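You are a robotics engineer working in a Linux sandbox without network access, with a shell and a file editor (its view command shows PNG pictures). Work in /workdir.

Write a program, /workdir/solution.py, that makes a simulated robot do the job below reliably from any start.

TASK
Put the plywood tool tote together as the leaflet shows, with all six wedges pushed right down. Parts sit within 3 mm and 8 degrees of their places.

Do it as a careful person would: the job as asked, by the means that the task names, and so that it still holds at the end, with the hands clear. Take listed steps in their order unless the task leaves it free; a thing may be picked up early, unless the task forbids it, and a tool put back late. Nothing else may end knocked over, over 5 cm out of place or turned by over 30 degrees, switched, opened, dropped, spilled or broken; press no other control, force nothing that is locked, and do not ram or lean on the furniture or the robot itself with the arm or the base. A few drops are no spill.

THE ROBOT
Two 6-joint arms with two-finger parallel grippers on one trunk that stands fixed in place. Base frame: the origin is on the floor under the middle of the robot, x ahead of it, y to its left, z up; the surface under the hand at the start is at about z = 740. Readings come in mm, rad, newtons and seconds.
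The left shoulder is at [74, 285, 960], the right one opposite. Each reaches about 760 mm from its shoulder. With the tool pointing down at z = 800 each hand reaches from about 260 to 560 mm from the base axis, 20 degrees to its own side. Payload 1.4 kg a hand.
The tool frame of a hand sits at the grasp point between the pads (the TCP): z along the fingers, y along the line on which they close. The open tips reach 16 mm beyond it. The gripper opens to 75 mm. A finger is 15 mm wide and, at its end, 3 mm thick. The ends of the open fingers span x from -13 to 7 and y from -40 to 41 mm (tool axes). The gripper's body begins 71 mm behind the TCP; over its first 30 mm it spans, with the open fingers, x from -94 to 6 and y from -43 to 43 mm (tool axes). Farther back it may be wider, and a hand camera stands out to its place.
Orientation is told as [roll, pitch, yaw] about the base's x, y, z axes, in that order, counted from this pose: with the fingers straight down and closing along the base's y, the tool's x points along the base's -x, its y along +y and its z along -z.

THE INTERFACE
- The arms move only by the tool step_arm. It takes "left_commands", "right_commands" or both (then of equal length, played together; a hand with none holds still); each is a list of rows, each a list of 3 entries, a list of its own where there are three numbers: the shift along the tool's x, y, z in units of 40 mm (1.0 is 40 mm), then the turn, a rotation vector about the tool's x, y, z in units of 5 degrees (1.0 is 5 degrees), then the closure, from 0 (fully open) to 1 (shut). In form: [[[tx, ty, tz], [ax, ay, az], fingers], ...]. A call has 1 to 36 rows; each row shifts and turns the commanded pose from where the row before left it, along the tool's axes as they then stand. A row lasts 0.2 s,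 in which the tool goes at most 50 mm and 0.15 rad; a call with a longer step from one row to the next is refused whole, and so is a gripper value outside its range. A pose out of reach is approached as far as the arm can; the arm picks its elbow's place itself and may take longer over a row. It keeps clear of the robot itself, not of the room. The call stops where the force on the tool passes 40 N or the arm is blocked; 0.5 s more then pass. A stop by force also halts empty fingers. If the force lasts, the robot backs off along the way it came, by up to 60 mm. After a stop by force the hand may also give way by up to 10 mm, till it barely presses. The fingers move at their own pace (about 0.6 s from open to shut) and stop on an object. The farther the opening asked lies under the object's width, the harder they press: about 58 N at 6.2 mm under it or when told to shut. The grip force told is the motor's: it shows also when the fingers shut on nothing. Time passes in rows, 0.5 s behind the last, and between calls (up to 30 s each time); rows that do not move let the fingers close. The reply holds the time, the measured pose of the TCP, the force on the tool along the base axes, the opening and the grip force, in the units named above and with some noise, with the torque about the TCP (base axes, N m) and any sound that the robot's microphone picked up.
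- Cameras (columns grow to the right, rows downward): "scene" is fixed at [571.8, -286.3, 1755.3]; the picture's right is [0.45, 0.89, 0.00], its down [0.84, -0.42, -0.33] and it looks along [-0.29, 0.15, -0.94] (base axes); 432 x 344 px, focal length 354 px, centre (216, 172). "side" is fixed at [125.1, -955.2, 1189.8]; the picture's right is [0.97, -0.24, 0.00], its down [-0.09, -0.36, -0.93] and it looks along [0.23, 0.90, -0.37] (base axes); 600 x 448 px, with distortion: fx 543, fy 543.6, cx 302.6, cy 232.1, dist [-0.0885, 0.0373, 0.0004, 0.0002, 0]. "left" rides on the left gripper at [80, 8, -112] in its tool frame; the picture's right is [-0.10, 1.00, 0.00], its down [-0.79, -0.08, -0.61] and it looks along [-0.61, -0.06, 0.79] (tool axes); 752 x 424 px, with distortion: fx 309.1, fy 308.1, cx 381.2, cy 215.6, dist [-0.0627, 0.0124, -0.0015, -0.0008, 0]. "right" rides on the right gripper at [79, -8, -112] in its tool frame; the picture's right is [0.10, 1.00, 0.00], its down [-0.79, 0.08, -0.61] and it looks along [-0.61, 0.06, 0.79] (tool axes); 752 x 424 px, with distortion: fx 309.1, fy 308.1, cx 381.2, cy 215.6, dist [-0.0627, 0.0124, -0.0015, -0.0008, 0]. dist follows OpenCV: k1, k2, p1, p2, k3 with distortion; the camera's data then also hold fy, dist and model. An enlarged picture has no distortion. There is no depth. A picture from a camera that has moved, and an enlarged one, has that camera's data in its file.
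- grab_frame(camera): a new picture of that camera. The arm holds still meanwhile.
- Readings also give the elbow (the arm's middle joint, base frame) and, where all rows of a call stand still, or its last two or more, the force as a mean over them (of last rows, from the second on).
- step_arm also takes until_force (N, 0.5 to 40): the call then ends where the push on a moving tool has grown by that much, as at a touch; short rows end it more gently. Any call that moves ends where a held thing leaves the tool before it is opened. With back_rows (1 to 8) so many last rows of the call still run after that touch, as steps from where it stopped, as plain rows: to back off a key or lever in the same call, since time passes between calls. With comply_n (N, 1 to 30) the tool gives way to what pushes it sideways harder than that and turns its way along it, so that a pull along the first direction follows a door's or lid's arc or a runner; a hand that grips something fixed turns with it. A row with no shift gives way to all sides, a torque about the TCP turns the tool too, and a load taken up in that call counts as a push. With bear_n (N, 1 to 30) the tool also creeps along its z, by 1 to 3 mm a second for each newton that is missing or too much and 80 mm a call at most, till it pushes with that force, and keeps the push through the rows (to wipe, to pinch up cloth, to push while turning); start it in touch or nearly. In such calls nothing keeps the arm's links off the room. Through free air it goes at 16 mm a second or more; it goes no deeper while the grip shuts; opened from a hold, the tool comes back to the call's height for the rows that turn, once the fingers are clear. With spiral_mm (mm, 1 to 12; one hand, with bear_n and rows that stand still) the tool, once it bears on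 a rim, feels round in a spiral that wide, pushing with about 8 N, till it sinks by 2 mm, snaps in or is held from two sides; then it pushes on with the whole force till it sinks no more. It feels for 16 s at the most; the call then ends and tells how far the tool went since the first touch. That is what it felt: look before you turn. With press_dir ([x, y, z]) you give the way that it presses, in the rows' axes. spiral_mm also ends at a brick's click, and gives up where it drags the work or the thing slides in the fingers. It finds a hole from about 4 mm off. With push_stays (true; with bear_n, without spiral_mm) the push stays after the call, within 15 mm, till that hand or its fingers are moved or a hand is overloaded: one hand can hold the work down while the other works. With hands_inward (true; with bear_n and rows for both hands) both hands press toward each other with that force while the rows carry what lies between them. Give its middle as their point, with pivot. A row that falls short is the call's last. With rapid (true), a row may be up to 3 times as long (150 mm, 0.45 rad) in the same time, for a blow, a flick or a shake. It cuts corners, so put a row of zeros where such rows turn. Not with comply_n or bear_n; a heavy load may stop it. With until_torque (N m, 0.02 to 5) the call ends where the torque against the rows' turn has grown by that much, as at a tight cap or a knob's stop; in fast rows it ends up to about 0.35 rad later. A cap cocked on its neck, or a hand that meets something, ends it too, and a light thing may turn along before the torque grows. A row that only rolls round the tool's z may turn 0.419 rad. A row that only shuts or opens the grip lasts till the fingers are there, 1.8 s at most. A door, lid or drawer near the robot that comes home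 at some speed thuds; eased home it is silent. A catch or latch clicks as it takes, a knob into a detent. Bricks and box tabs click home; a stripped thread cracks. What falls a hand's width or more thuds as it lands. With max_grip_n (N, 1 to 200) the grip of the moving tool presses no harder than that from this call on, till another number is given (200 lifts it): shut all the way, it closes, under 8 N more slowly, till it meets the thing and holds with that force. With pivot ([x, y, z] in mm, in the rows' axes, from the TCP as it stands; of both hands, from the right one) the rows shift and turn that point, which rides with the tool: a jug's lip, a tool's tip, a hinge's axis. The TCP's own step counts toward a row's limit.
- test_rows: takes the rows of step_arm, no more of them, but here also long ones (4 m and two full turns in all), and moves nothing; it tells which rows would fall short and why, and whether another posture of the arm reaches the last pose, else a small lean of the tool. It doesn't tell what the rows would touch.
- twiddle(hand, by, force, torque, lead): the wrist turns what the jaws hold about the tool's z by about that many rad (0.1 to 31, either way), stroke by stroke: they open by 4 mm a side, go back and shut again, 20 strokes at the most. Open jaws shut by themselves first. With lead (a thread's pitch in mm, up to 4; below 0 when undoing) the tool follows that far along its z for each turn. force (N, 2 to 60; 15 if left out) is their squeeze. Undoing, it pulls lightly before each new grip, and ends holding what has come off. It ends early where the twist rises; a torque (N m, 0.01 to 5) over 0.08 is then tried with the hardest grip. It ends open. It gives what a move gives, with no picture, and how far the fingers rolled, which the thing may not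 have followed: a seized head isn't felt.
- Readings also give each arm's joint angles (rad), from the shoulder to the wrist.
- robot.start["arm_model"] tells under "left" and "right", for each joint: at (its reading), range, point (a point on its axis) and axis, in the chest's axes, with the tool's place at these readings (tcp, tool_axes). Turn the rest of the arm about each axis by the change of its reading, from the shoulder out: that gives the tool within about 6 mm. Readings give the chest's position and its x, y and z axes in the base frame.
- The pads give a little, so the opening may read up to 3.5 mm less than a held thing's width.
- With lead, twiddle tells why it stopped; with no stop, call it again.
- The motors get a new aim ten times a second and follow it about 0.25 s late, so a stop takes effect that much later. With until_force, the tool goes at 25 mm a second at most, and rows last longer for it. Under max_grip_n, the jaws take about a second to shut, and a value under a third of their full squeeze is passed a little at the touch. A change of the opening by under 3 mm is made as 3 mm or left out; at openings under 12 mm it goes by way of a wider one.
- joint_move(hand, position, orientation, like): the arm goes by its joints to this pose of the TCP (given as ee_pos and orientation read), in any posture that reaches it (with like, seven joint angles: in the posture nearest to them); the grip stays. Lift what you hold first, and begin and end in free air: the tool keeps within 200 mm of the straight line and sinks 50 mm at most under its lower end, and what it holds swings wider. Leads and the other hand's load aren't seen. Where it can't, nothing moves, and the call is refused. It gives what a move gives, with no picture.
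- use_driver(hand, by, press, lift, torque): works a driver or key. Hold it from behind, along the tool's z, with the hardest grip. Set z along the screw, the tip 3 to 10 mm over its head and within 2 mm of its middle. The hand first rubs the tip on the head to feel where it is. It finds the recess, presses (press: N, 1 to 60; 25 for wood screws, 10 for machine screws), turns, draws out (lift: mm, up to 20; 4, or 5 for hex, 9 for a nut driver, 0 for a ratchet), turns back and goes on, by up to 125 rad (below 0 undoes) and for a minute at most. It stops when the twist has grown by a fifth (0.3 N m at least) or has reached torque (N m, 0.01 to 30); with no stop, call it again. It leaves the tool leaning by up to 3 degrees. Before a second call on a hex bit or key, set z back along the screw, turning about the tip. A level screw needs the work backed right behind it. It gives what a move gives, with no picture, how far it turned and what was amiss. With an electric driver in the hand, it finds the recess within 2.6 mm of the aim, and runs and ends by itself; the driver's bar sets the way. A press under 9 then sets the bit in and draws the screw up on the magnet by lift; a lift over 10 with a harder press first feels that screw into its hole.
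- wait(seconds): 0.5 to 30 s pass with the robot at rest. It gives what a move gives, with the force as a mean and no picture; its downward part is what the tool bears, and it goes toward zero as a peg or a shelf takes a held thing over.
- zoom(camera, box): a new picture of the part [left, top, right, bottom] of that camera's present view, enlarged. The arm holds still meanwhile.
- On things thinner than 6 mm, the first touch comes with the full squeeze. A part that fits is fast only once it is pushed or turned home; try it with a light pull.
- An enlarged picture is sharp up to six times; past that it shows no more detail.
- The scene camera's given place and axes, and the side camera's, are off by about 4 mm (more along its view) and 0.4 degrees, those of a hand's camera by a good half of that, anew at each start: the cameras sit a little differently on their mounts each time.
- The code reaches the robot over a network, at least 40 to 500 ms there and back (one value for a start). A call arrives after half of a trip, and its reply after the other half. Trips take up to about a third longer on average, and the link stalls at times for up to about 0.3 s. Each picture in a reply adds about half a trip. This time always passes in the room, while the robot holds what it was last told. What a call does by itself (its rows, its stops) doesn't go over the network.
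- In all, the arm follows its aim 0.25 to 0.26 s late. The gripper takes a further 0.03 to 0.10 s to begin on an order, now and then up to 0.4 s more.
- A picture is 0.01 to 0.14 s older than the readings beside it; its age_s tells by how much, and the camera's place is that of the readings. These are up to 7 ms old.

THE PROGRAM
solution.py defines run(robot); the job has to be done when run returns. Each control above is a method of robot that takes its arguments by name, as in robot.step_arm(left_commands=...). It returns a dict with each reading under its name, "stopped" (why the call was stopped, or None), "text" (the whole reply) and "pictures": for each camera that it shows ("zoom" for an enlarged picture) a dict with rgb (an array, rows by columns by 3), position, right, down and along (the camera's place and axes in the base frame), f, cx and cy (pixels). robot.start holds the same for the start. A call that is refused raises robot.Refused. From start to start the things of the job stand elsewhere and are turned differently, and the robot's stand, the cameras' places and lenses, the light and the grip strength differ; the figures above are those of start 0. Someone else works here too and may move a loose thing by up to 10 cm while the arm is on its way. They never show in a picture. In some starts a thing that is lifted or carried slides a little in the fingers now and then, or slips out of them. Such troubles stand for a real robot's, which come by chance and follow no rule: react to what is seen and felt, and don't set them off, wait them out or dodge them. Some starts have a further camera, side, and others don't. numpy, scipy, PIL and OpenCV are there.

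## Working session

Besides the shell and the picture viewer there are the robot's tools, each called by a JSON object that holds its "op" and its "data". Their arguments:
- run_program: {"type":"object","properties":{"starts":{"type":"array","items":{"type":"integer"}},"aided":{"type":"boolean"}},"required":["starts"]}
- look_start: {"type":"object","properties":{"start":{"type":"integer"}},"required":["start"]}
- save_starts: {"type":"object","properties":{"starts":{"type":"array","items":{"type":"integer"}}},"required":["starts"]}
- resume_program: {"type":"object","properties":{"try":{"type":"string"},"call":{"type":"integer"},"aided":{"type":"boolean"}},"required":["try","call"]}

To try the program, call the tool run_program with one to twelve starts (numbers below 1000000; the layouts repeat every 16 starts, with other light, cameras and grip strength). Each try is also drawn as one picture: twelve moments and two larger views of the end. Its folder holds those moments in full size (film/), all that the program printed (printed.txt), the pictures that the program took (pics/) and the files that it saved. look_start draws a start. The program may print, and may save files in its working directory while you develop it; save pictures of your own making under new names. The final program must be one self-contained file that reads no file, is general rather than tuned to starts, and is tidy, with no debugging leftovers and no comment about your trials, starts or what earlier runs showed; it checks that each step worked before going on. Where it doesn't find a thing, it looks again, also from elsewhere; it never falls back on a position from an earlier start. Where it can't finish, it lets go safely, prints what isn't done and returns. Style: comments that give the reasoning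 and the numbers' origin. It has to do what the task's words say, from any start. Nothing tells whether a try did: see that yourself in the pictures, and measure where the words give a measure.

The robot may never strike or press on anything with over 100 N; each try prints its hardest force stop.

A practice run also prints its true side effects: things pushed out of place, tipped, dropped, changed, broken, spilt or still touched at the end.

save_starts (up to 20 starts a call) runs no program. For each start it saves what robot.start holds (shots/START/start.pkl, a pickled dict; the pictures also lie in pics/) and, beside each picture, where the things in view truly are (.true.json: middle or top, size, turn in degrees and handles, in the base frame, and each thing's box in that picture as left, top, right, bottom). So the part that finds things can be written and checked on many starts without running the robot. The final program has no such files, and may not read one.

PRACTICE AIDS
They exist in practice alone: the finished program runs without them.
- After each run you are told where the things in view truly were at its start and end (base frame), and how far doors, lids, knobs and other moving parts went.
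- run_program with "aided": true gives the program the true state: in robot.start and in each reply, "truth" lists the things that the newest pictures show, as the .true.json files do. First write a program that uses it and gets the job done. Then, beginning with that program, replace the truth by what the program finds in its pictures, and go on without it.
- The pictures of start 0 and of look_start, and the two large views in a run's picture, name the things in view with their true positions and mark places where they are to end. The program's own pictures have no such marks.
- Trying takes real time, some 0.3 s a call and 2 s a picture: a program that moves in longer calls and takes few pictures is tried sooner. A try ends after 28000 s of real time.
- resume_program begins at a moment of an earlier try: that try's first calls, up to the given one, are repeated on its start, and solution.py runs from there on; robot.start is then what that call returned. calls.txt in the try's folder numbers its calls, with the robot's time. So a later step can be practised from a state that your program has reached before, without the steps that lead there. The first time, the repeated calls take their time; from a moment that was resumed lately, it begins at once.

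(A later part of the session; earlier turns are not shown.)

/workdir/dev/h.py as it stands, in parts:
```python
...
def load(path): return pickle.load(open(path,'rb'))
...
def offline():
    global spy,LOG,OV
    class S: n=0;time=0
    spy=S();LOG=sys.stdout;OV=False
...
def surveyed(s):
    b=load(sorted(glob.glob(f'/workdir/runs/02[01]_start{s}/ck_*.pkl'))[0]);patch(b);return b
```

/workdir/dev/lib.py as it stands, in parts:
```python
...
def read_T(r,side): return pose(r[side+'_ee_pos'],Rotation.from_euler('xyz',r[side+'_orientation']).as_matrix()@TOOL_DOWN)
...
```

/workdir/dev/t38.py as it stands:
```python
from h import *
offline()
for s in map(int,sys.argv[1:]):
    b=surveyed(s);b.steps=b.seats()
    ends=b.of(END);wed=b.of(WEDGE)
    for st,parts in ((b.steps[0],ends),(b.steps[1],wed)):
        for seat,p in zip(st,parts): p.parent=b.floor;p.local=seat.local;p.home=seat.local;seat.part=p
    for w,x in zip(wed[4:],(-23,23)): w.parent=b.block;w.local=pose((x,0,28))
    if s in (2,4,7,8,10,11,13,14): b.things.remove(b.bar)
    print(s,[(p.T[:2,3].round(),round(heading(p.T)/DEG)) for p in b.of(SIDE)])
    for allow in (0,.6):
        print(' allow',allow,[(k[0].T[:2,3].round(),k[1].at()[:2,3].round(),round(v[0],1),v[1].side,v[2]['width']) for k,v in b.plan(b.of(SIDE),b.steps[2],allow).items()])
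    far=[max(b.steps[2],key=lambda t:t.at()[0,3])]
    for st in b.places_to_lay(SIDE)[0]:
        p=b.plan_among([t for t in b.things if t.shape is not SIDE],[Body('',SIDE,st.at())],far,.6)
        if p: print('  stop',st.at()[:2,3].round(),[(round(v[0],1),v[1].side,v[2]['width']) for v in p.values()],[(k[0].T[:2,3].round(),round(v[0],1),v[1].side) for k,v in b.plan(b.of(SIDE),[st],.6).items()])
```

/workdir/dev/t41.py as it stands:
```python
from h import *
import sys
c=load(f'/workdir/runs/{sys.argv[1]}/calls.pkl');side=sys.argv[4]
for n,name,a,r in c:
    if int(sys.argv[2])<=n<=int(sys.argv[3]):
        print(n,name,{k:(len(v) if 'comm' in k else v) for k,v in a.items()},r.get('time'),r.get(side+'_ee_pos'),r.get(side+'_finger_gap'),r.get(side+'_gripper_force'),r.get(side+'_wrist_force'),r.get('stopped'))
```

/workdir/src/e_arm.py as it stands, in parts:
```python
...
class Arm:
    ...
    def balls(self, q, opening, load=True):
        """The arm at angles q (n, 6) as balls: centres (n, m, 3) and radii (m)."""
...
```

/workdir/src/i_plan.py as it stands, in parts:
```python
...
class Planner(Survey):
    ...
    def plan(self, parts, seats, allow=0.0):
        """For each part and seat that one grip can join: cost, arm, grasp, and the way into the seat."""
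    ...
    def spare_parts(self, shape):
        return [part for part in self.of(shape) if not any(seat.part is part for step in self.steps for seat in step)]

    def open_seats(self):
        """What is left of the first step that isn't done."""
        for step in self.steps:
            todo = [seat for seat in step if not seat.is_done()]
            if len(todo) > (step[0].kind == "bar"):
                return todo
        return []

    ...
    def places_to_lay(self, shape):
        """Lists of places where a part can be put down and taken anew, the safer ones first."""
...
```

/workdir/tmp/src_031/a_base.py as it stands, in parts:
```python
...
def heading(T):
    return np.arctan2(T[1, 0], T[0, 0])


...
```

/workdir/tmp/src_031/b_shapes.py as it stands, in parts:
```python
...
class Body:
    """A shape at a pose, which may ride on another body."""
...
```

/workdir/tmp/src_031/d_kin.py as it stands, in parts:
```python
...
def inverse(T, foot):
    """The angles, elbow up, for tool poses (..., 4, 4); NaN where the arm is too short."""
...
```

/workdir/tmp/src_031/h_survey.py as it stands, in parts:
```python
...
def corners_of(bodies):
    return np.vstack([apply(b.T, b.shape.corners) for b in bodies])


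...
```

```bash
cd /workdir; ./sl 033_start24 | grep -e ===== -e TROUB | cut -c1-160; ls runs/033_start24/ck_*; cat dev/t39.py
```

```text
[ 19 21.0] ===== table [485. 358. 746.] part [428. 45. 746.] left 2.2 left 0 ask 0.0 lean 15 w 16.0 [22.6][-0.3] left[-0.4] (58, 1.0)
[ 42 52.2] ===== block [396. -7. 768.] part [482. 358. 746.] left 2.2 left 0.0 ask 0.0 lean 55 w 16.0 [42.8][26.1][21.5]
[ 71 94.2] ===== rest [ 508. -671. 748.] part [ 651. -173. 767.] right 3.9 left 4 ask 0.5 lean 10 w 20.0 [24.5 24.3][5.5 3.7] left[3.8 3.1] (120, 1.0)
[ 91 122.4] ===== end [546. -94. 740.] part [558. 263. 749.] left 2.2 left 0 ask 0.0 lean 50 w 9.0  d0.22 [52.4 52.3][43.2 42.9][7.8 5.3][0.2 0.2] left[-0.3 0. 
[ 130 176.2] ===== end [ 501. -297. 740.] part [ 512. -537. 749.] right 1.7 left 0 ask 0.0 lean 40 w 9.0  d0.24 [52.7 52.6][44.6 44.5][5.7 7.8][0.1 0.1] left[-0
[ 169 227.7] ===== wedge [575. -88. 776.] part [390. 6. 769.] left 6.5 left 14 ask 3.9 lean 56 w 16.0  d0.30 [45.9][24.8][23.9][16.9][18.4] left[0.1] (84, 0.97)
[ 221 320.3] ===== wedge [ 527. -314. 776.] part [390. -93. 768.] right 4.5 left 0.0 ask 0.0 lean 5 w 16.0  d1.6583344438828405 [45.1][24.5][15.5][-0.9] left[-0
[ 263 390.8] ===== wedge [ 465. -303. 776.] part [ 389. -231. 768.] right 3.1 left 0.0 ask 0.0 lean 25 w 16.0  d0.57 [41.8][25.5][20.]
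[ 304 457.1] ===== wedge [514. -79. 776.] part [390. -47. 768.] left 2.6 left 0.0 ask 0.6 lean 55 w 16.0  d0.22 [42.7][25.1][22.3][20.8]
[ 344 511.9] ===== side [ 461. -181. 776.] part [ 512. -483. 749.] right 1.1 left 0 ask 0.0 lean 10 w 9.0  d0.43 [77. 77.4][60.6 60.4][59. 58.7][48.3 48.4][34.5
[ 388 572.6] TROUBLE no hand can bring a side to its place 
[ 396 586.1] TROUBLE no hand can bring a side to its place 
[ 402 586.1] TROUBLE no hand can bring a side to its place 
[ 408 586.1] TROUBLE no hand can bring a side to its place 
[ 414 586.1] TROUBLE no hand can bring a side to its place 
[ 420 586.1] TROUBLE no hand can bring a side to its place 
runs/033_start24/ck_102.pkl
runs/033_start24/ck_130.pkl
runs/033_start24/ck_141.pkl
runs/033_start24/ck_169.pkl
runs/033_start24/ck_181.pkl
runs/033_start24/ck_19.pkl
runs/033_start24/ck_209.pkl
runs/033_start24/ck_221.pkl
runs/033_start24/ck_235.pkl
runs/033_start24/ck_263.pkl
runs/033_start24/ck_275.pkl
runs/033_start24/ck_30.pkl
runs/033_start24/ck_304.pkl
runs/033_start24/ck_315.pkl
runs/033_start24/ck_344.pkl
runs/033_start24/ck_355.pkl
runs/033_start24/ck_388.pkl
runs/033_start24/ck_396.pkl
runs/033_start24/ck_402.pkl
runs/033_start24/ck_408.pkl
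runs/033_start24/ck_414.pkl
runs/033_start24/ck_42.pkl
runs/033_start24/ck_420.pkl
runs/033_start24/ck_52.pkl
runs/033_start24/ck_71.pkl
runs/033_start24/ck_81.pkl
runs/033_start24/ck_91.pkl
exec(open('t38.py').read().split("    print(s,")[0]+'''
    near=min(b.steps[2],key=lambda t:t.at()[0,3]);g=GRASPS[SIDE];arm=b.arms[0]
    for way in near.ways()[:1]:
        c=b.rate_seating(arm,b.of(SIDE)[0],way,g,.6)
        for k in np.flatnonzero(np.isfinite(c)):
            H=way.at()@g['T'][k];q=arm.reach(H,2);print(g[k]['width'],round(angle_between(H[:3,2],-Z)/DEG),c[k].round(1),(q/DEG).round())
''')
```

```bash
cd /workdir/runs/033_start30; ls o007* film pics | head -60; cat ../../mont.py 2>/dev/null | head -20
```

```text
o0070_6.jpg
o0073_7.jpg
o0075_8.jpg

film:
00_0s.png
01_17s.png
02_31s.png
03_48s.png
04_64s.png
05_82s.png
06_100s.png
07_115s.png
08_128s.png
09_150s.png
10_168s.png
11_181s.png

pics:
000_left.json
000_left.png
000_right.json
000_right.png
000_scene.json
000_scene.png
000_side.json
000_side.png
004_scene.json
004_scene.png
005_zoom.json
005_zoom.png
006_zoom.json
006_zoom.png
007_zoom.json
007_zoom.png
008_zoom.json
008_zoom.png
009_zoom.json
009_zoom.png
010_zoom.json
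010_zoom.png
011_zoom.json
011_zoom.png
012_zoom.json
012_zoom.png
013_zoom.json
013_zoom.png
014_zoom.json
014_zoom.png
015_zoom.json
015_zoom.png
016_zoom.json
016_zoom.png
019_left.json
019_left.png
021_right.json
021_right.png
026_left.json
026_left.png
027_zoom.json
import sys
from PIL import Image, ImageDraw
def mont(files, out, cols=2, scale=1.0, label=True):
    ims=[Image.open(f).convert('RGB') for f in files]
    ims=[im.resize((int(im.width*scale),int(im.height*scale)),Image.LANCZOS) for im in ims]
    w=max(i.width for i in ims);h=max(i.height for i in ims)
    rows=(len(ims)+cols-1)//cols
    M=Image.new('RGB',(w*cols,h*rows))
    for k,im in enumerate(ims):
        if label: ImageDraw.Draw(im).text((3,3),files[k].split('/')[-1],fill=(0,255,0))
        M.paste(im,((k%cols)*w,(k//cols)*h))
    M.save(out)
if __name__=='__main__':
    mont(sys.argv[4:],sys.argv[1],int(sys.argv[2]),float(sys.argv[3]))
```

View /workdir/runs/033_start30/film.png

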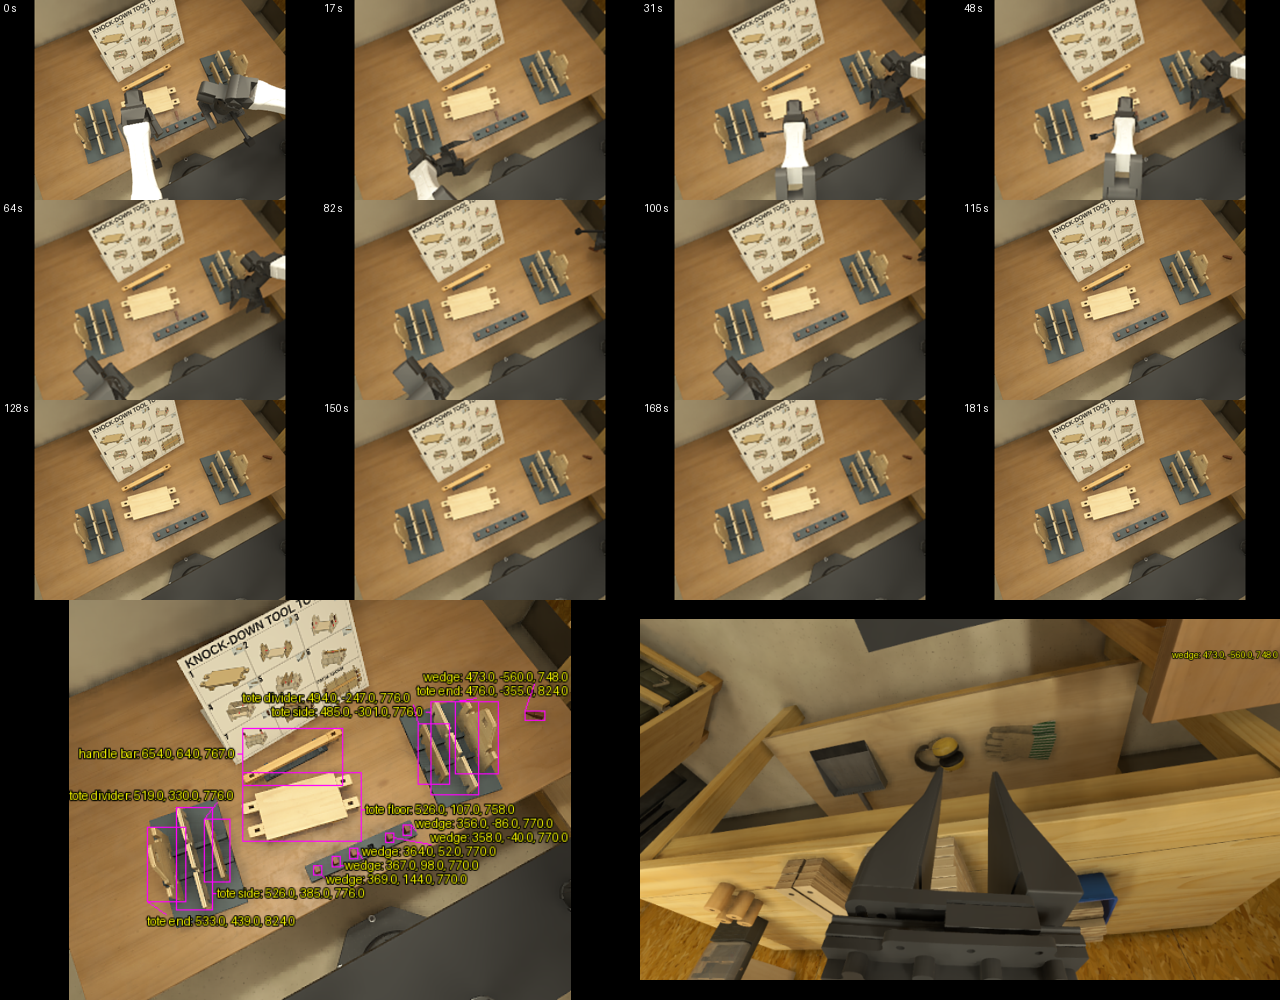

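```bash
cd /workdir/dev; cat t32.py; python t41.py 033_start30 86 97 right | cut -c1-260; cd ../runs/033_start30; python ../../mont.py /workdir/tmp/m.png 2 1.0 pics/000_side.png pics/072_right.png pics/000_scene.png pics/004_scene.png
```

```text
from h import *
offline()
run=sys.argv[1];ck=int(sys.argv[2]);side=sys.argv[3];last=int(sys.argv[4])
b=load(f'../runs/{run}/ck_{ck}.pkl');arm=b.arms[side=='right']
T=forward(arm.aim,arm.foot)[0]
for n,name,k,r in load(f'../runs/{run}/calls.pkl'):
    if ck<n<=last and side+'_commands' in k:
        for i,(t,a,g) in enumerate(k[side+'_commands']):
            T=T@pose(np.array(t)*40,rot(np.array(a)*5*DEG))
            q=inverse(T,arm.foot)
            c,rad=arm.balls(q,75*(1-g),load=False)
            room=clearance(c,rad,[b.trunk],80,False)[0];j=room.argmin()
            if room[j]<45: print(n,i+1,(q/DEG).round(1),'room',room[j].round(1),'ball',j,apply(inv(T),c[0,j]).round(),c[0,j].round())
        print(n,'end: lag',((q-inverse(read_T(r,side),arm.foot))/DEG).round(1),difference(T,read_T(r,side))/SHIFT_TURN,[l for l in r['text'].splitlines() if 'reach' in l])
86 zoom {'camera': 'scene', 'box': [249, 69, 407, 196]} None None None None None None
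87 step_arm {'right_commands': 23} 122.1 [371.6, -628.3, 849.9] 27.7 0.2 [-13.8, 1.4, 23.0] None
88 joint_move {'hand': 'right', 'position': [371.6, -628.3000000000001, 849.9000000000001], 'orientation': [0.12600000000000008, -0.6700000000000004, 0.5459999999999997], 'like': [-0.965, 0.888, 0.0, 1.108, 1.26, 0.899, -1.595]} 123.0 [366.6, -628.0, 851.5] 27
89 step_arm {'right_commands': 21} 127.8 [16.5, -465.2, 1045.9] 27.7 0.1 [0.0, 0.1, 1.0] None
90 grab_frame {'camera': 'scene'} None None None None None None
91 zoom {'camera': 'scene', 'box': [133, 125, 265, 230]} None None None None None None
92 zoom {'camera': 'scene', 'box': [187, 165, 315, 267]} None None None None None None
93 zoom {'camera': 'scene', 'box': [135, 89, 249, 179]} None None None None None None
94 zoom {'camera': 'scene', 'box': [19, 153, 202, 299]} None None None None None None
95 zoom {'camera': 'scene', 'box': [249, 69, 407, 196]} None None None None None None
96 step_arm {'right_commands': 23} 135.1 [366.5, -632.0, 847.8] 27.7 0.1 [-13.8, 3.0, 23.7] None
97 joint_move {'hand': 'right', 'position': [366.50000000000006, -632.0000000000002, 847.8000000000001], 'orientation': [0.11499999999999946, -0.656, 0.5550000000000003], 'like': [-0.974, 0.885, 0.0, 1.119, 1.251, 0.913, -1.606]} 135.9 [360.7, -631.6, 847.8] 2
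```

View /workdir/tmp/m.png

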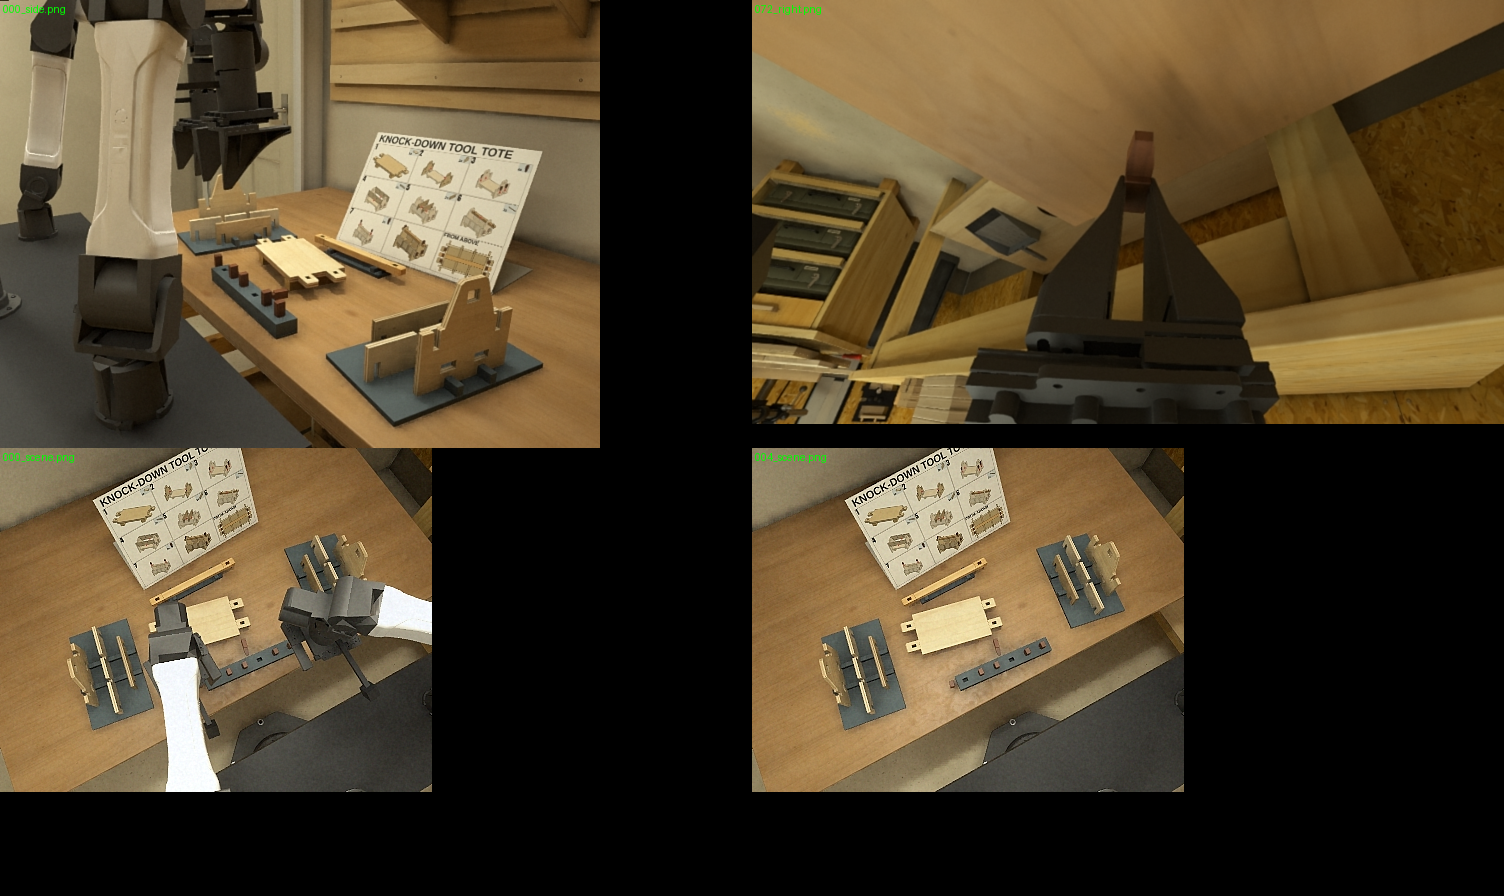

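```bash
cd /workdir/dev; cat > t43.py <<'E'
from h import *
offline()
b=load('../runs/033_start24/ck_344.pkl')
todo=b.open_seats();parts=b.spare_parts(SIDE)
print([p.T[:3,3].round() for p in parts],[s.at()[:3,3].round() for s in todo],heading(b.floor.T)/DEG)
for allow in (0,.6,1):
    plans=b.plan(parts,todo,allow)
    print(allow,[(k[0].T[:2,3].round(),k[1].at()[:2,3].round(),round(v[0],1),v[1].side,v[2]['width']) for k,v in plans.items()])
    stops=b.places_to_lay(SIDE)[0]
    plans=b.plan(parts,stops,allow)
    print('  stops',[(k[0].T[:2,3].round(),k[1].at()[:2,3].round(),round(v[0],1),v[1].side,v[2]['width']) for k,v in plans.items()])
    for st in stops:
        on=b.plan([Body('',SIDE,st.at())],todo,allow)
        print('     from',st.at()[:2,3].round(),[(k[1].at()[:2,3].round(),round(v[0],1),v[1].side,v[2]['width']) for k,v in on.items()])
E
python t43.py; cat t37.py
```

```text
[array([550., 210., 749.]), array([ 512., -483.,  749.])] [array([ 570., -202.,  776.]), array([ 461., -181.,  776.])] 78.99748863446302
0 [(array([ 512., -483.]), array([ 570., -202.]), np.float64(1.9), 'right', np.float64(9.0)), (array([ 512., -483.]), array([ 461., -181.]), np.float64(1.1), 'right', np.float64(9.0))]
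  stops [(array([550., 210.]), array([558., 264.]), np.float64(0.9), 'left', np.float64(9.0)), (array([550., 210.]), array([486., 275.]), np.float64(0.8), 'left', np.float64(9.0)), (array([550., 210.]), array([630., 253.]), np.float64(1.1), 'left', np.float64(9.0)), (array([ 512., -483.]), array([ 511., -538.]), np.float64(1.0), 'right', np.float64(9.0)), (array([ 512., -483.]), array([ 584., -540.]), np.float64(1.2), 'right', np.float64(9.0)), (array([ 512., -483.]), array([ 438., -536.]), np.float64(0.9), 'right', np.float64(9.0))]
     from [558. 264.] []
     from [486. 275.] []
     from [630. 253.] []
     from [ 511. -538.] [(array([ 570., -202.]), np.float64(1.9), 'right', np.float64(9.0)), (array([ 461., -181.]), np.float64(1.2), 'right', np.float64(9.0))]
     from [ 584. -540.] [(array([ 570., -202.]), np.float64(2.0), 'right', np.float64(9.0)), (array([ 461., -181.]), np.float64(1.5), 'right', np.float64(9.0))]
     from [ 438. -536.] [(array([ 570., -202.]), np.float64(1.8), 'right', np.float64(9.0)), (array([ 461., -181.]), np.float64(0.9), 'right', np.float64(9.0))]
0.6 [(array([ 512., -483.]), array([ 570., -202.]), np.float64(1.9), 'right', np.float64(9.0)), (array([ 512., -483.]), array([ 461., -181.]), np.float64(1.1), 'right', np.float64(9.0))]
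  stops [(array([550., 210.]), array([558., 264.]), np.float64(0.9), 'left', np.float64(9.0)), (array([550., 210.]), array([486., 275.]), np.float64(0.8), 'left', np.float64(9.0)), (array([550., 210.]), array([630., 253.]), np.float64(1.1), 'left', np.float64(9.0)), (array([ 512., -483.]), array([ 511., -538.]), np.float64(1.0), 'right', np.float64(9.0)), (array([ 512., -483.]), array([ 584., -540.]), np.float64(1.2), 'right', np.float64(9.0)), (array([ 512., -483.]), array([ 438., -536.]), np.float64(0.9), 'right', np.float64(9.0))]
     from [558. 264.] []
     from [486. 275.] [(array([ 461., -181.]), np.float64(4.6), 'left', np.float64(56.6))]
     from [630. 253.] []
     from [ 511. -538.] [(array([ 570., -202.]), np.float64(1.9), 'right', np.float64(9.0)), (array([ 461., -181.]), np.float64(1.2), 'right', np.float64(9.0))]
     from [ 584. -540.] [(array([ 570., -202.]), np.float64(2.0), 'right', np.float64(9.0)), (array([ 461., -181.]), np.float64(1.5), 'right', np.float64(9.0))]
     from [ 438. -536.] [(array([ 570., -202.]), np.float64(1.8), 'right', np.float64(9.0)), (array([ 461., -181.]), np.float64(0.9), 'right', np.float64(9.0))]
1 [(array([ 512., -483.]), array([ 570., -202.]), np.float64(1.9), 'right', np.float64(9.0)), (array([ 512., -483.]), array([ 461., -181.]), np.float64(1.1), 'right', np.float64(9.0))]
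  stops [(array([550., 210.]), array([558., 264.]), np.float64(0.9), 'left', np.float64(9.0)), (array([550., 210.]), array([486., 275.]), np.float64(0.8), 'left', np.float64(9.0)), (array([550., 210.]), array([630., 253.]), np.float64(1.1), 'left', np.float64(9.0)), (array([ 512., -483.]), array([ 511., -538.]), np.float64(1.0), 'right', np.float64(9.0)), (array([ 512., -483.]), array([ 584., -540.]), np.float64(1.2), 'right', np.float64(9.0)), (array([ 512., -483.]), array([ 438., -536.]), np.float64(0.9), 'right', np.float64(9.0))]
     from [558. 264.] []
     from [486. 275.] [(array([ 461., -181.]), np.float64(4.6), 'left', np.float64(56.6))]
     from [630. 253.] []
     from [ 511. -538.] [(array([ 570., -202.]), np.float64(1.9), 'right', np.float64(9.0)), (array([ 461., -181.]), np.float64(1.2), 'right', np.float64(9.0))]
     from [ 584. -540.] [(array([ 570., -202.]), np.float64(2.0), 'right', np.float64(9.0)), (array([ 461., -181.]), np.float64(1.5), 'right', np.float64(9.0))]
     from [ 438. -536.] [(array([ 570., -202.]), np.float64(1.8), 'right', np.float64(9.0)), (array([ 461., -181.]), np.float64(0.9), 'right', np.float64(9.0))]
from h import *
offline()
for s in map(int,sys.argv[1:]):
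    b=surveyed(s);b.steps=b.seats()
    ends=b.of(END);wed=b.of(WEDGE)
    for st,parts in ((b.steps[0],ends),(b.steps[1],wed)):
        for seat,p in zip(st,parts): p.parent=b.floor;p.local=seat.local;p.home=seat.local;seat.part=p
    for w,x in zip(wed[4:],(-23,23)): w.parent=b.block;w.local=pose((x,0,28))
    if s in (2,4,7,8,10,11,13,14): b.things.remove(b.bar)
    out=[];t0=time.time()
    while b.open_seats()[0].kind in('side','divider') and len(out)<8:
        try: part,seat,cost,arm,grasp,way=b.next_move()
        except Trouble as t: out.append(str(t));break
        out.append(f"{seat.kind[:4]}{seat.at()[:2,3].round()} {arm.side[0]} w{grasp['width']:.0f} l{angle_between((way.at()@grasp['T'])[:3,2],-Z)/DEG:.0f} c{cost:.1f}")
        part.parent=seat.on;part.local=way.local
        if seat.kind!='holder': seat.part=part;part.home=way.local
    print(s,round(time.time()-t0),' | '.join(out))
```

```bash
cd /workdir/dev; cat > t44.py <<'E'
import re,glob,numpy as np,collections
S=collections.defaultdict(list)
for f in sorted(glob.glob('/workdir/runs/027*/log.txt')+glob.glob('/workdir/runs/03*/log.txt')):
    kind='';low=[]
    for l in open(f):
        if '=====' in l: kind=l.split('=====')[1].split()[0]
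        m=re.search(r'\[\s*(\d+).*in hand \[(.*?)\].*\((\d+), ([\d.]+)',l)
        if m and not('033_start18' in f and int(m[1])>441):
            S[kind].append(float(m[4]))
            if float(m[4])<.62: low.append((int(m[1]),kind,int(m[3]),round(float(m[4]),2)))
    print(f.split('/')[-2],len(low),low[:8])
for k,v in S.items(): print(k,len(v),np.percentile(v,[0,1,5,25,50]).round(2))
E
python t44.py
```

```text
027_start0 5 [(207, 'end', 68, 0.57), (214, 'end', 242, 0.51), (302, 'wedge', 0, 0.0), (305, 'wedge', 0, 0.0), (308, 'wedge', 0, 0.0)]
027_start2 7 [(255, 'wedge', 0, 0.0), (259, 'wedge', 0, 0.0), (262, 'wedge', 0, 0.0), (265, 'wedge', 0, 0.0), (270, 'wedge', 0, 0.0), (273, 'wedge', 0, 0.0), (276, 'wedge', 0, 0.0)]
027_start3 0 []
027_start7 0 []
030_start0 0 []
030_start2 1 [(280, 'wedge', 0, 0.0)]
030_start4 0 []
030_start7 0 []
031_start0 0 []
031_start13 1 [(295, 'wedge', 0, 0.0)]
031_start2 5 [(239, 'wedge', 0, 0.0), (242, 'wedge', 0, 0.0), (245, 'wedge', 0, 0.0), (249, 'wedge', 0, 0.0), (252, 'wedge', 0, 0.0)]
031_start4 4 [(286, 'wedge', 0, 0.0), (289, 'wedge', 0, 0.0), (293, 'wedge', 0, 0.0), (296, 'wedge', 0, 0.0)]
032_start0 0 []
033_start16 4 [(289, 'wedge', 0, 0.0), (292, 'wedge', 0, 0.0), (296, 'wedge', 0, 0.0), (299, 'wedge', 0, 0.0)]
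033_start18 0 []
033_start24 3 [(249, 'wedge', 0, 0.0), (252, 'wedge', 0, 0.0), (255, 'wedge', 0, 0.0)]
033_start30 0 []
block 303 [0.73 0.8  0.9  0.97 1.  ]
table 28 [0.88 0.89 0.91 0.96 0.98]
end 173 [0.51 0.64 0.76 0.82 0.85]
wedge 412 [0.   0.   0.   0.96 1.  ]
side 199 [0.74 0.76 0.8  0.86 0.89]
divider 142 [0.75 0.79 0.84 0.88 0.92]
bar 103 [0.75 0.75 0.86 0.92 0.94]
rest 35 [0.79 0.8  0.85 0.88 0.9 ]
```

```bash
cd /workdir; W=170 ./lg 033_start16 272 | head -24; grep " fit 02[89]" runs/033_start16/log.txt | cut -c1-200; ls runs/033_start16/o028* runs/033_start16/o029*
```

```text
[ 273 398.4] take miss 0.67 [-1.31 0.29 -0.81 0. -0.13 0.07]
[ 274 399.6] gap 14.9
[ 276 401.6] in hand [-1.3 -0.1 -0.5 0.1 0.1 -0. ] (54, 1.0)
[ 276 401.6] CHECKPOINT 276 cpu 66
[ 279 409.6] in hand [-1.2 0.1 -0.7 0.4 0.2 -0. ] (108, 1.0)
[ 280 412.0] way wedge left 0.0 ask 0.0
[ 282 417.2] doubt with other 2.2131557570640137
[ 285 417.2] in hand [-1.2 -0.1 -0.7 -0. -0.2 -0.1] (20, 1.0)
[ 285 417.2] at [41.1] [[7.1, 1.5, 0.0]] [-0. 0.2 0.1]
[ 289 423.1] in hand [-1.2 -0. -0.7 0. -0.2 0. ] (0, 0.0)
[ 289 423.1] at [25.] [[-0.8, -0.1, 0.0]] [0. 0. 0.5]
[ 292 425.8] in hand [-1.2 -0. -0.7 0. -0.2 -0. ] (0, 0.0)
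[ 292 425.8] at [20.1] [[-0.9, 2.1, 0.0]] [-0.4 -0.2 0.2]
[ 294 432.8] stirred 2.5 [-2.1 -1. 0. ]
[ 296 432.8] in hand [-1.2 -0. -0.7 -0. -0.2 -0. ] (0, 0.0)
[ 296 432.8] at [14.7] [[0.1, -1.5, 0.0]] [0.1 0.5 0.4]
[ 299 435.6] in hand [-1.2 -0. -0.7 0. -0.2 -0. ] (0, 0.0)
[ 299 435.6] at [-1.3] [[0.9, -0.7, 0.0]] [0.4 0.9 0.8]
[ 307 445.0] left at [-0.6] [[-0.7, -1.1, 0.0]] [ 1.6 -0.2 0.7] (41, 1.0)
[ 307 445.0] CHECKPOINT 307 cpu 72
[ 307 445.0] ===== wedge [393. -58. 776.] part [ 221. -101. 767.] right 4.9 left 0.0 ask 0.0 lean 5 w 16.0
[ 316 475.1] take miss 0.81 [-1.6 -0.94 0.49 -0.11 -0.09 -0.43]
[ 317 476.4] gap 14.9
[ 319 478.4] in hand [-1.8 -0.2 0.6 -0.3 -0.5 0. ] (54, 1.0)
[ 282  417.2]   fit 0282_9 l 0.2s block:[0.6,1.1,0.0][0.0,0.0,-0.0] left:[-0.8,-0.3,-0.6][0.0,0.2,-0.1] | flo100/95
[ 285  417.2]   fit 0285_0 rrl 0.3s  | flo98/91 wed20/100
[ 289  423.1]   fit 0289_1 rl 0.2s  | flo74/88
[ 292  425.8]   fit 0292_2 rl 0.2s  | flo49/88
[ 296  432.8]   fit 0296_3 rl 0.2s holde:[0.1,-1.0,0.0][0.0,0.0,-0.0] end:[-0.9,-1.3,0.0][0.0,0.0,-0.2] | flo66/89
[ 299  435.6]   fit 0299_4 rl 0.2s floor:[-1.0,-0.6,0.0][0.0,0.0,-0.7] end:[-2.4,-0.4,0.0][0.4,0.0,-0.7] | flo69/91
runs/033_start16/o0282_9.jpg
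runs/033_start16/o0285_0.jpg
runs/033_start16/o0289_1.jpg
runs/033_start16/o0292_2.jpg
runs/033_start16/o0296_3.jpg
runs/033_start16/o0299_4.jpg
```

View /workdir/runs/033_start16/o0289_1.jpg

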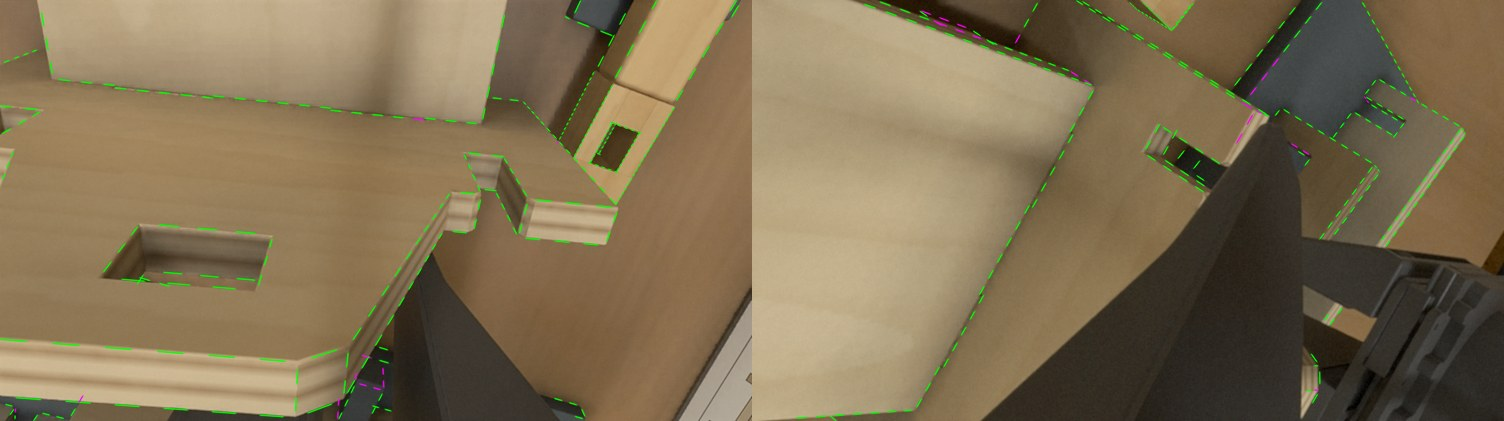

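```bash
cd /workdir/dev; cat > t45.py <<'E'
from h import *
offline()
b=load('../runs/033_start30/ck_70.pkl');arm=b.arms[1];print(b.table_top,corners_of(b.of(HOLDER))[:,1].min())
for n,name,k,r in load('../runs/033_start30/calls.pkl'):
    if n in(71,74,76,87,96,106,115,124):
        q=inverse(read_T(r,'right'),arm.foot);c,rad=arm.balls(q,28,load=False);c=c[0]
        j=np.argsort(c[:,1]-rad)[:3]
        print(n,r['right_wrist_force'],r['right_torque'],[(c[i].round().tolist(),rad[i]) for i in j], 'wrist',c[-1].round(),'cam',c[-12].round())
for s in range(16):
    b=surveyed(s);f=corners_of(b.of(HOLDER))[:,1];print(s,f.min().round(),f.max().round(),end=' | ')
E
python t45.py; cat t10.py
```

```text
[[ 329.5  -613.05]
 [ 760.    656.3 ]] -413.51237290226425
71 [0.0, 1.8, 0.7] [-0.03, 0.01, -0.03] [([391.0, -723.0, 917.0], np.float64(45.0)), ([320.0, -714.0, 800.0], np.float64(18.0)), ([358.0, -682.0, 997.0], np.float64(45.0))] wrist [ 391. -723.  917.] cam [ 309. -703.  800.]
74 [0.7, -0.8, -1.2] [0.02, -0.01, 0.0] [([409.0, -707.0, 908.0], np.float64(45.0)), ([339.0, -701.0, 787.0], np.float64(18.0)), ([370.0, -662.0, 985.0], np.float64(45.0))] wrist [ 409. -707.  908.] cam [ 328. -689.  787.]
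76 [-0.6, 2.0, 0.1] [0.0, 0.02, -0.04] [([421.0, -698.0, 906.0], np.float64(45.0)), ([350.0, -694.0, 783.0], np.float64(18.0)), ([339.0, -682.0, 783.0], np.float64(18.0))] wrist [ 421. -698.  906.] cam [ 339. -682.  783.]
87 [-13.8, 1.4, 23.0] [-1.94, 2.0, -1.37] [([355.0, -739.0, 993.0], np.float64(45.0)), ([251.0, -723.0, 891.0], np.float64(18.0)), ([325.0, -696.0, 1075.0], np.float64(45.0))] wrist [ 355. -739.  993.] cam [ 242. -710.  893.]
96 [-13.8, 3.0, 23.7] [-1.82, 2.01, -1.19] [([351.0, -740.0, 992.0], np.float64(45.0)), ([246.0, -726.0, 891.0], np.float64(18.0)), ([321.0, -697.0, 1074.0], np.float64(45.0))] wrist [ 351. -740.  992.] cam [ 237. -713.  893.]
106 [-11.0, 1.9, 18.2] [-1.61, 1.42, -1.06] [([375.0, -724.0, 994.0], np.float64(45.0)), ([269.0, -720.0, 892.0], np.float64(18.0)), ([260.0, -707.0, 893.0], np.float64(18.0))] wrist [ 375. -724.  994.] cam [ 260. -707.  893.]
115 [-13.9, 2.3, 24.4] [-1.96, 2.08, -1.27] [([355.0, -740.0, 993.0], np.float64(45.0)), ([251.0, -727.0, 891.0], np.float64(18.0)), ([325.0, -697.0, 1074.0], np.float64(45.0))] wrist [ 355. -740.  993.] cam [ 242. -714.  893.]
124 [-10.1, 5.3, 19.3] [-1.94, 1.47, -1.29] [([378.0, -721.0, 994.0], np.float64(45.0)), ([271.0, -715.0, 891.0], np.float64(18.0)), ([344.0, -677.0, 1073.0], np.float64(45.0))] wrist [ 378. -721.  994.] cam [ 262. -702.  893.]
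0 -563.0 316.0 | 1 -504.0 398.0 | 2 -400.0 457.0 | 3 -390.0 483.0 | 4 -463.0 411.0 | 5 -381.0 498.0 | 6 -537.0 295.0 | 7 -438.0 493.0 | 8 -563.0 324.0 | 9 -385.0 523.0 | 10 -386.0 461.0 | 11 -480.0 386.0 | 12 -573.0 356.0 | 13 -593.0 316.0 | 14 -409.0 485.0 | 15 -402.0 457.0 | from h import *
offline()
def desc(c,arm,g,way):
    T=way.at()@g['T'];lean=np.sign(T[2,0])*np.arccos(-T[2,2])/DEG
    return f"{way.kind[:2]}{way.at()[:3,3].round() if way.kind=='table' else ''}:{arm.side[0]}{c:.1f}/{lean:.0f}"+(f"w{g['width']:.0f}" if way.kind=='bar' else '')+(f"A{way.cost:.1f}" if way.cost else '')
for s in [int(a) for a in sys.argv[1:]]:
    b=surveyed(s);b.steps=b.seats();t0=time.time();out=[]
    while b.open_seats() and len(out)<25:
        try: part,seat,c,arm,g,way=b.next_move()
        except Trouble as t: out.append(str(t)+str([x.local[:3,3] for x in b.open_seats()]));break
        out.append(desc(c,arm,g,way));part.ride_on(None if seat.kind=='table' else seat.on);part.T=seat.at()
        if seat.kind not in('block','table','rest'): seat.part=part;part.home=seat.local
        if seat.kind=='end' and len(b.open_seats())==1:
            out+=[f'LOOSE{w.T[:3,3].round()}{w.T[:3,:3].round(1).tolist()}' for w in b.spare_parts(WEDGE) if w.parent is None]
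    print(s,' '.join(out),round(time.time()-t0),'s',flush=True)
```

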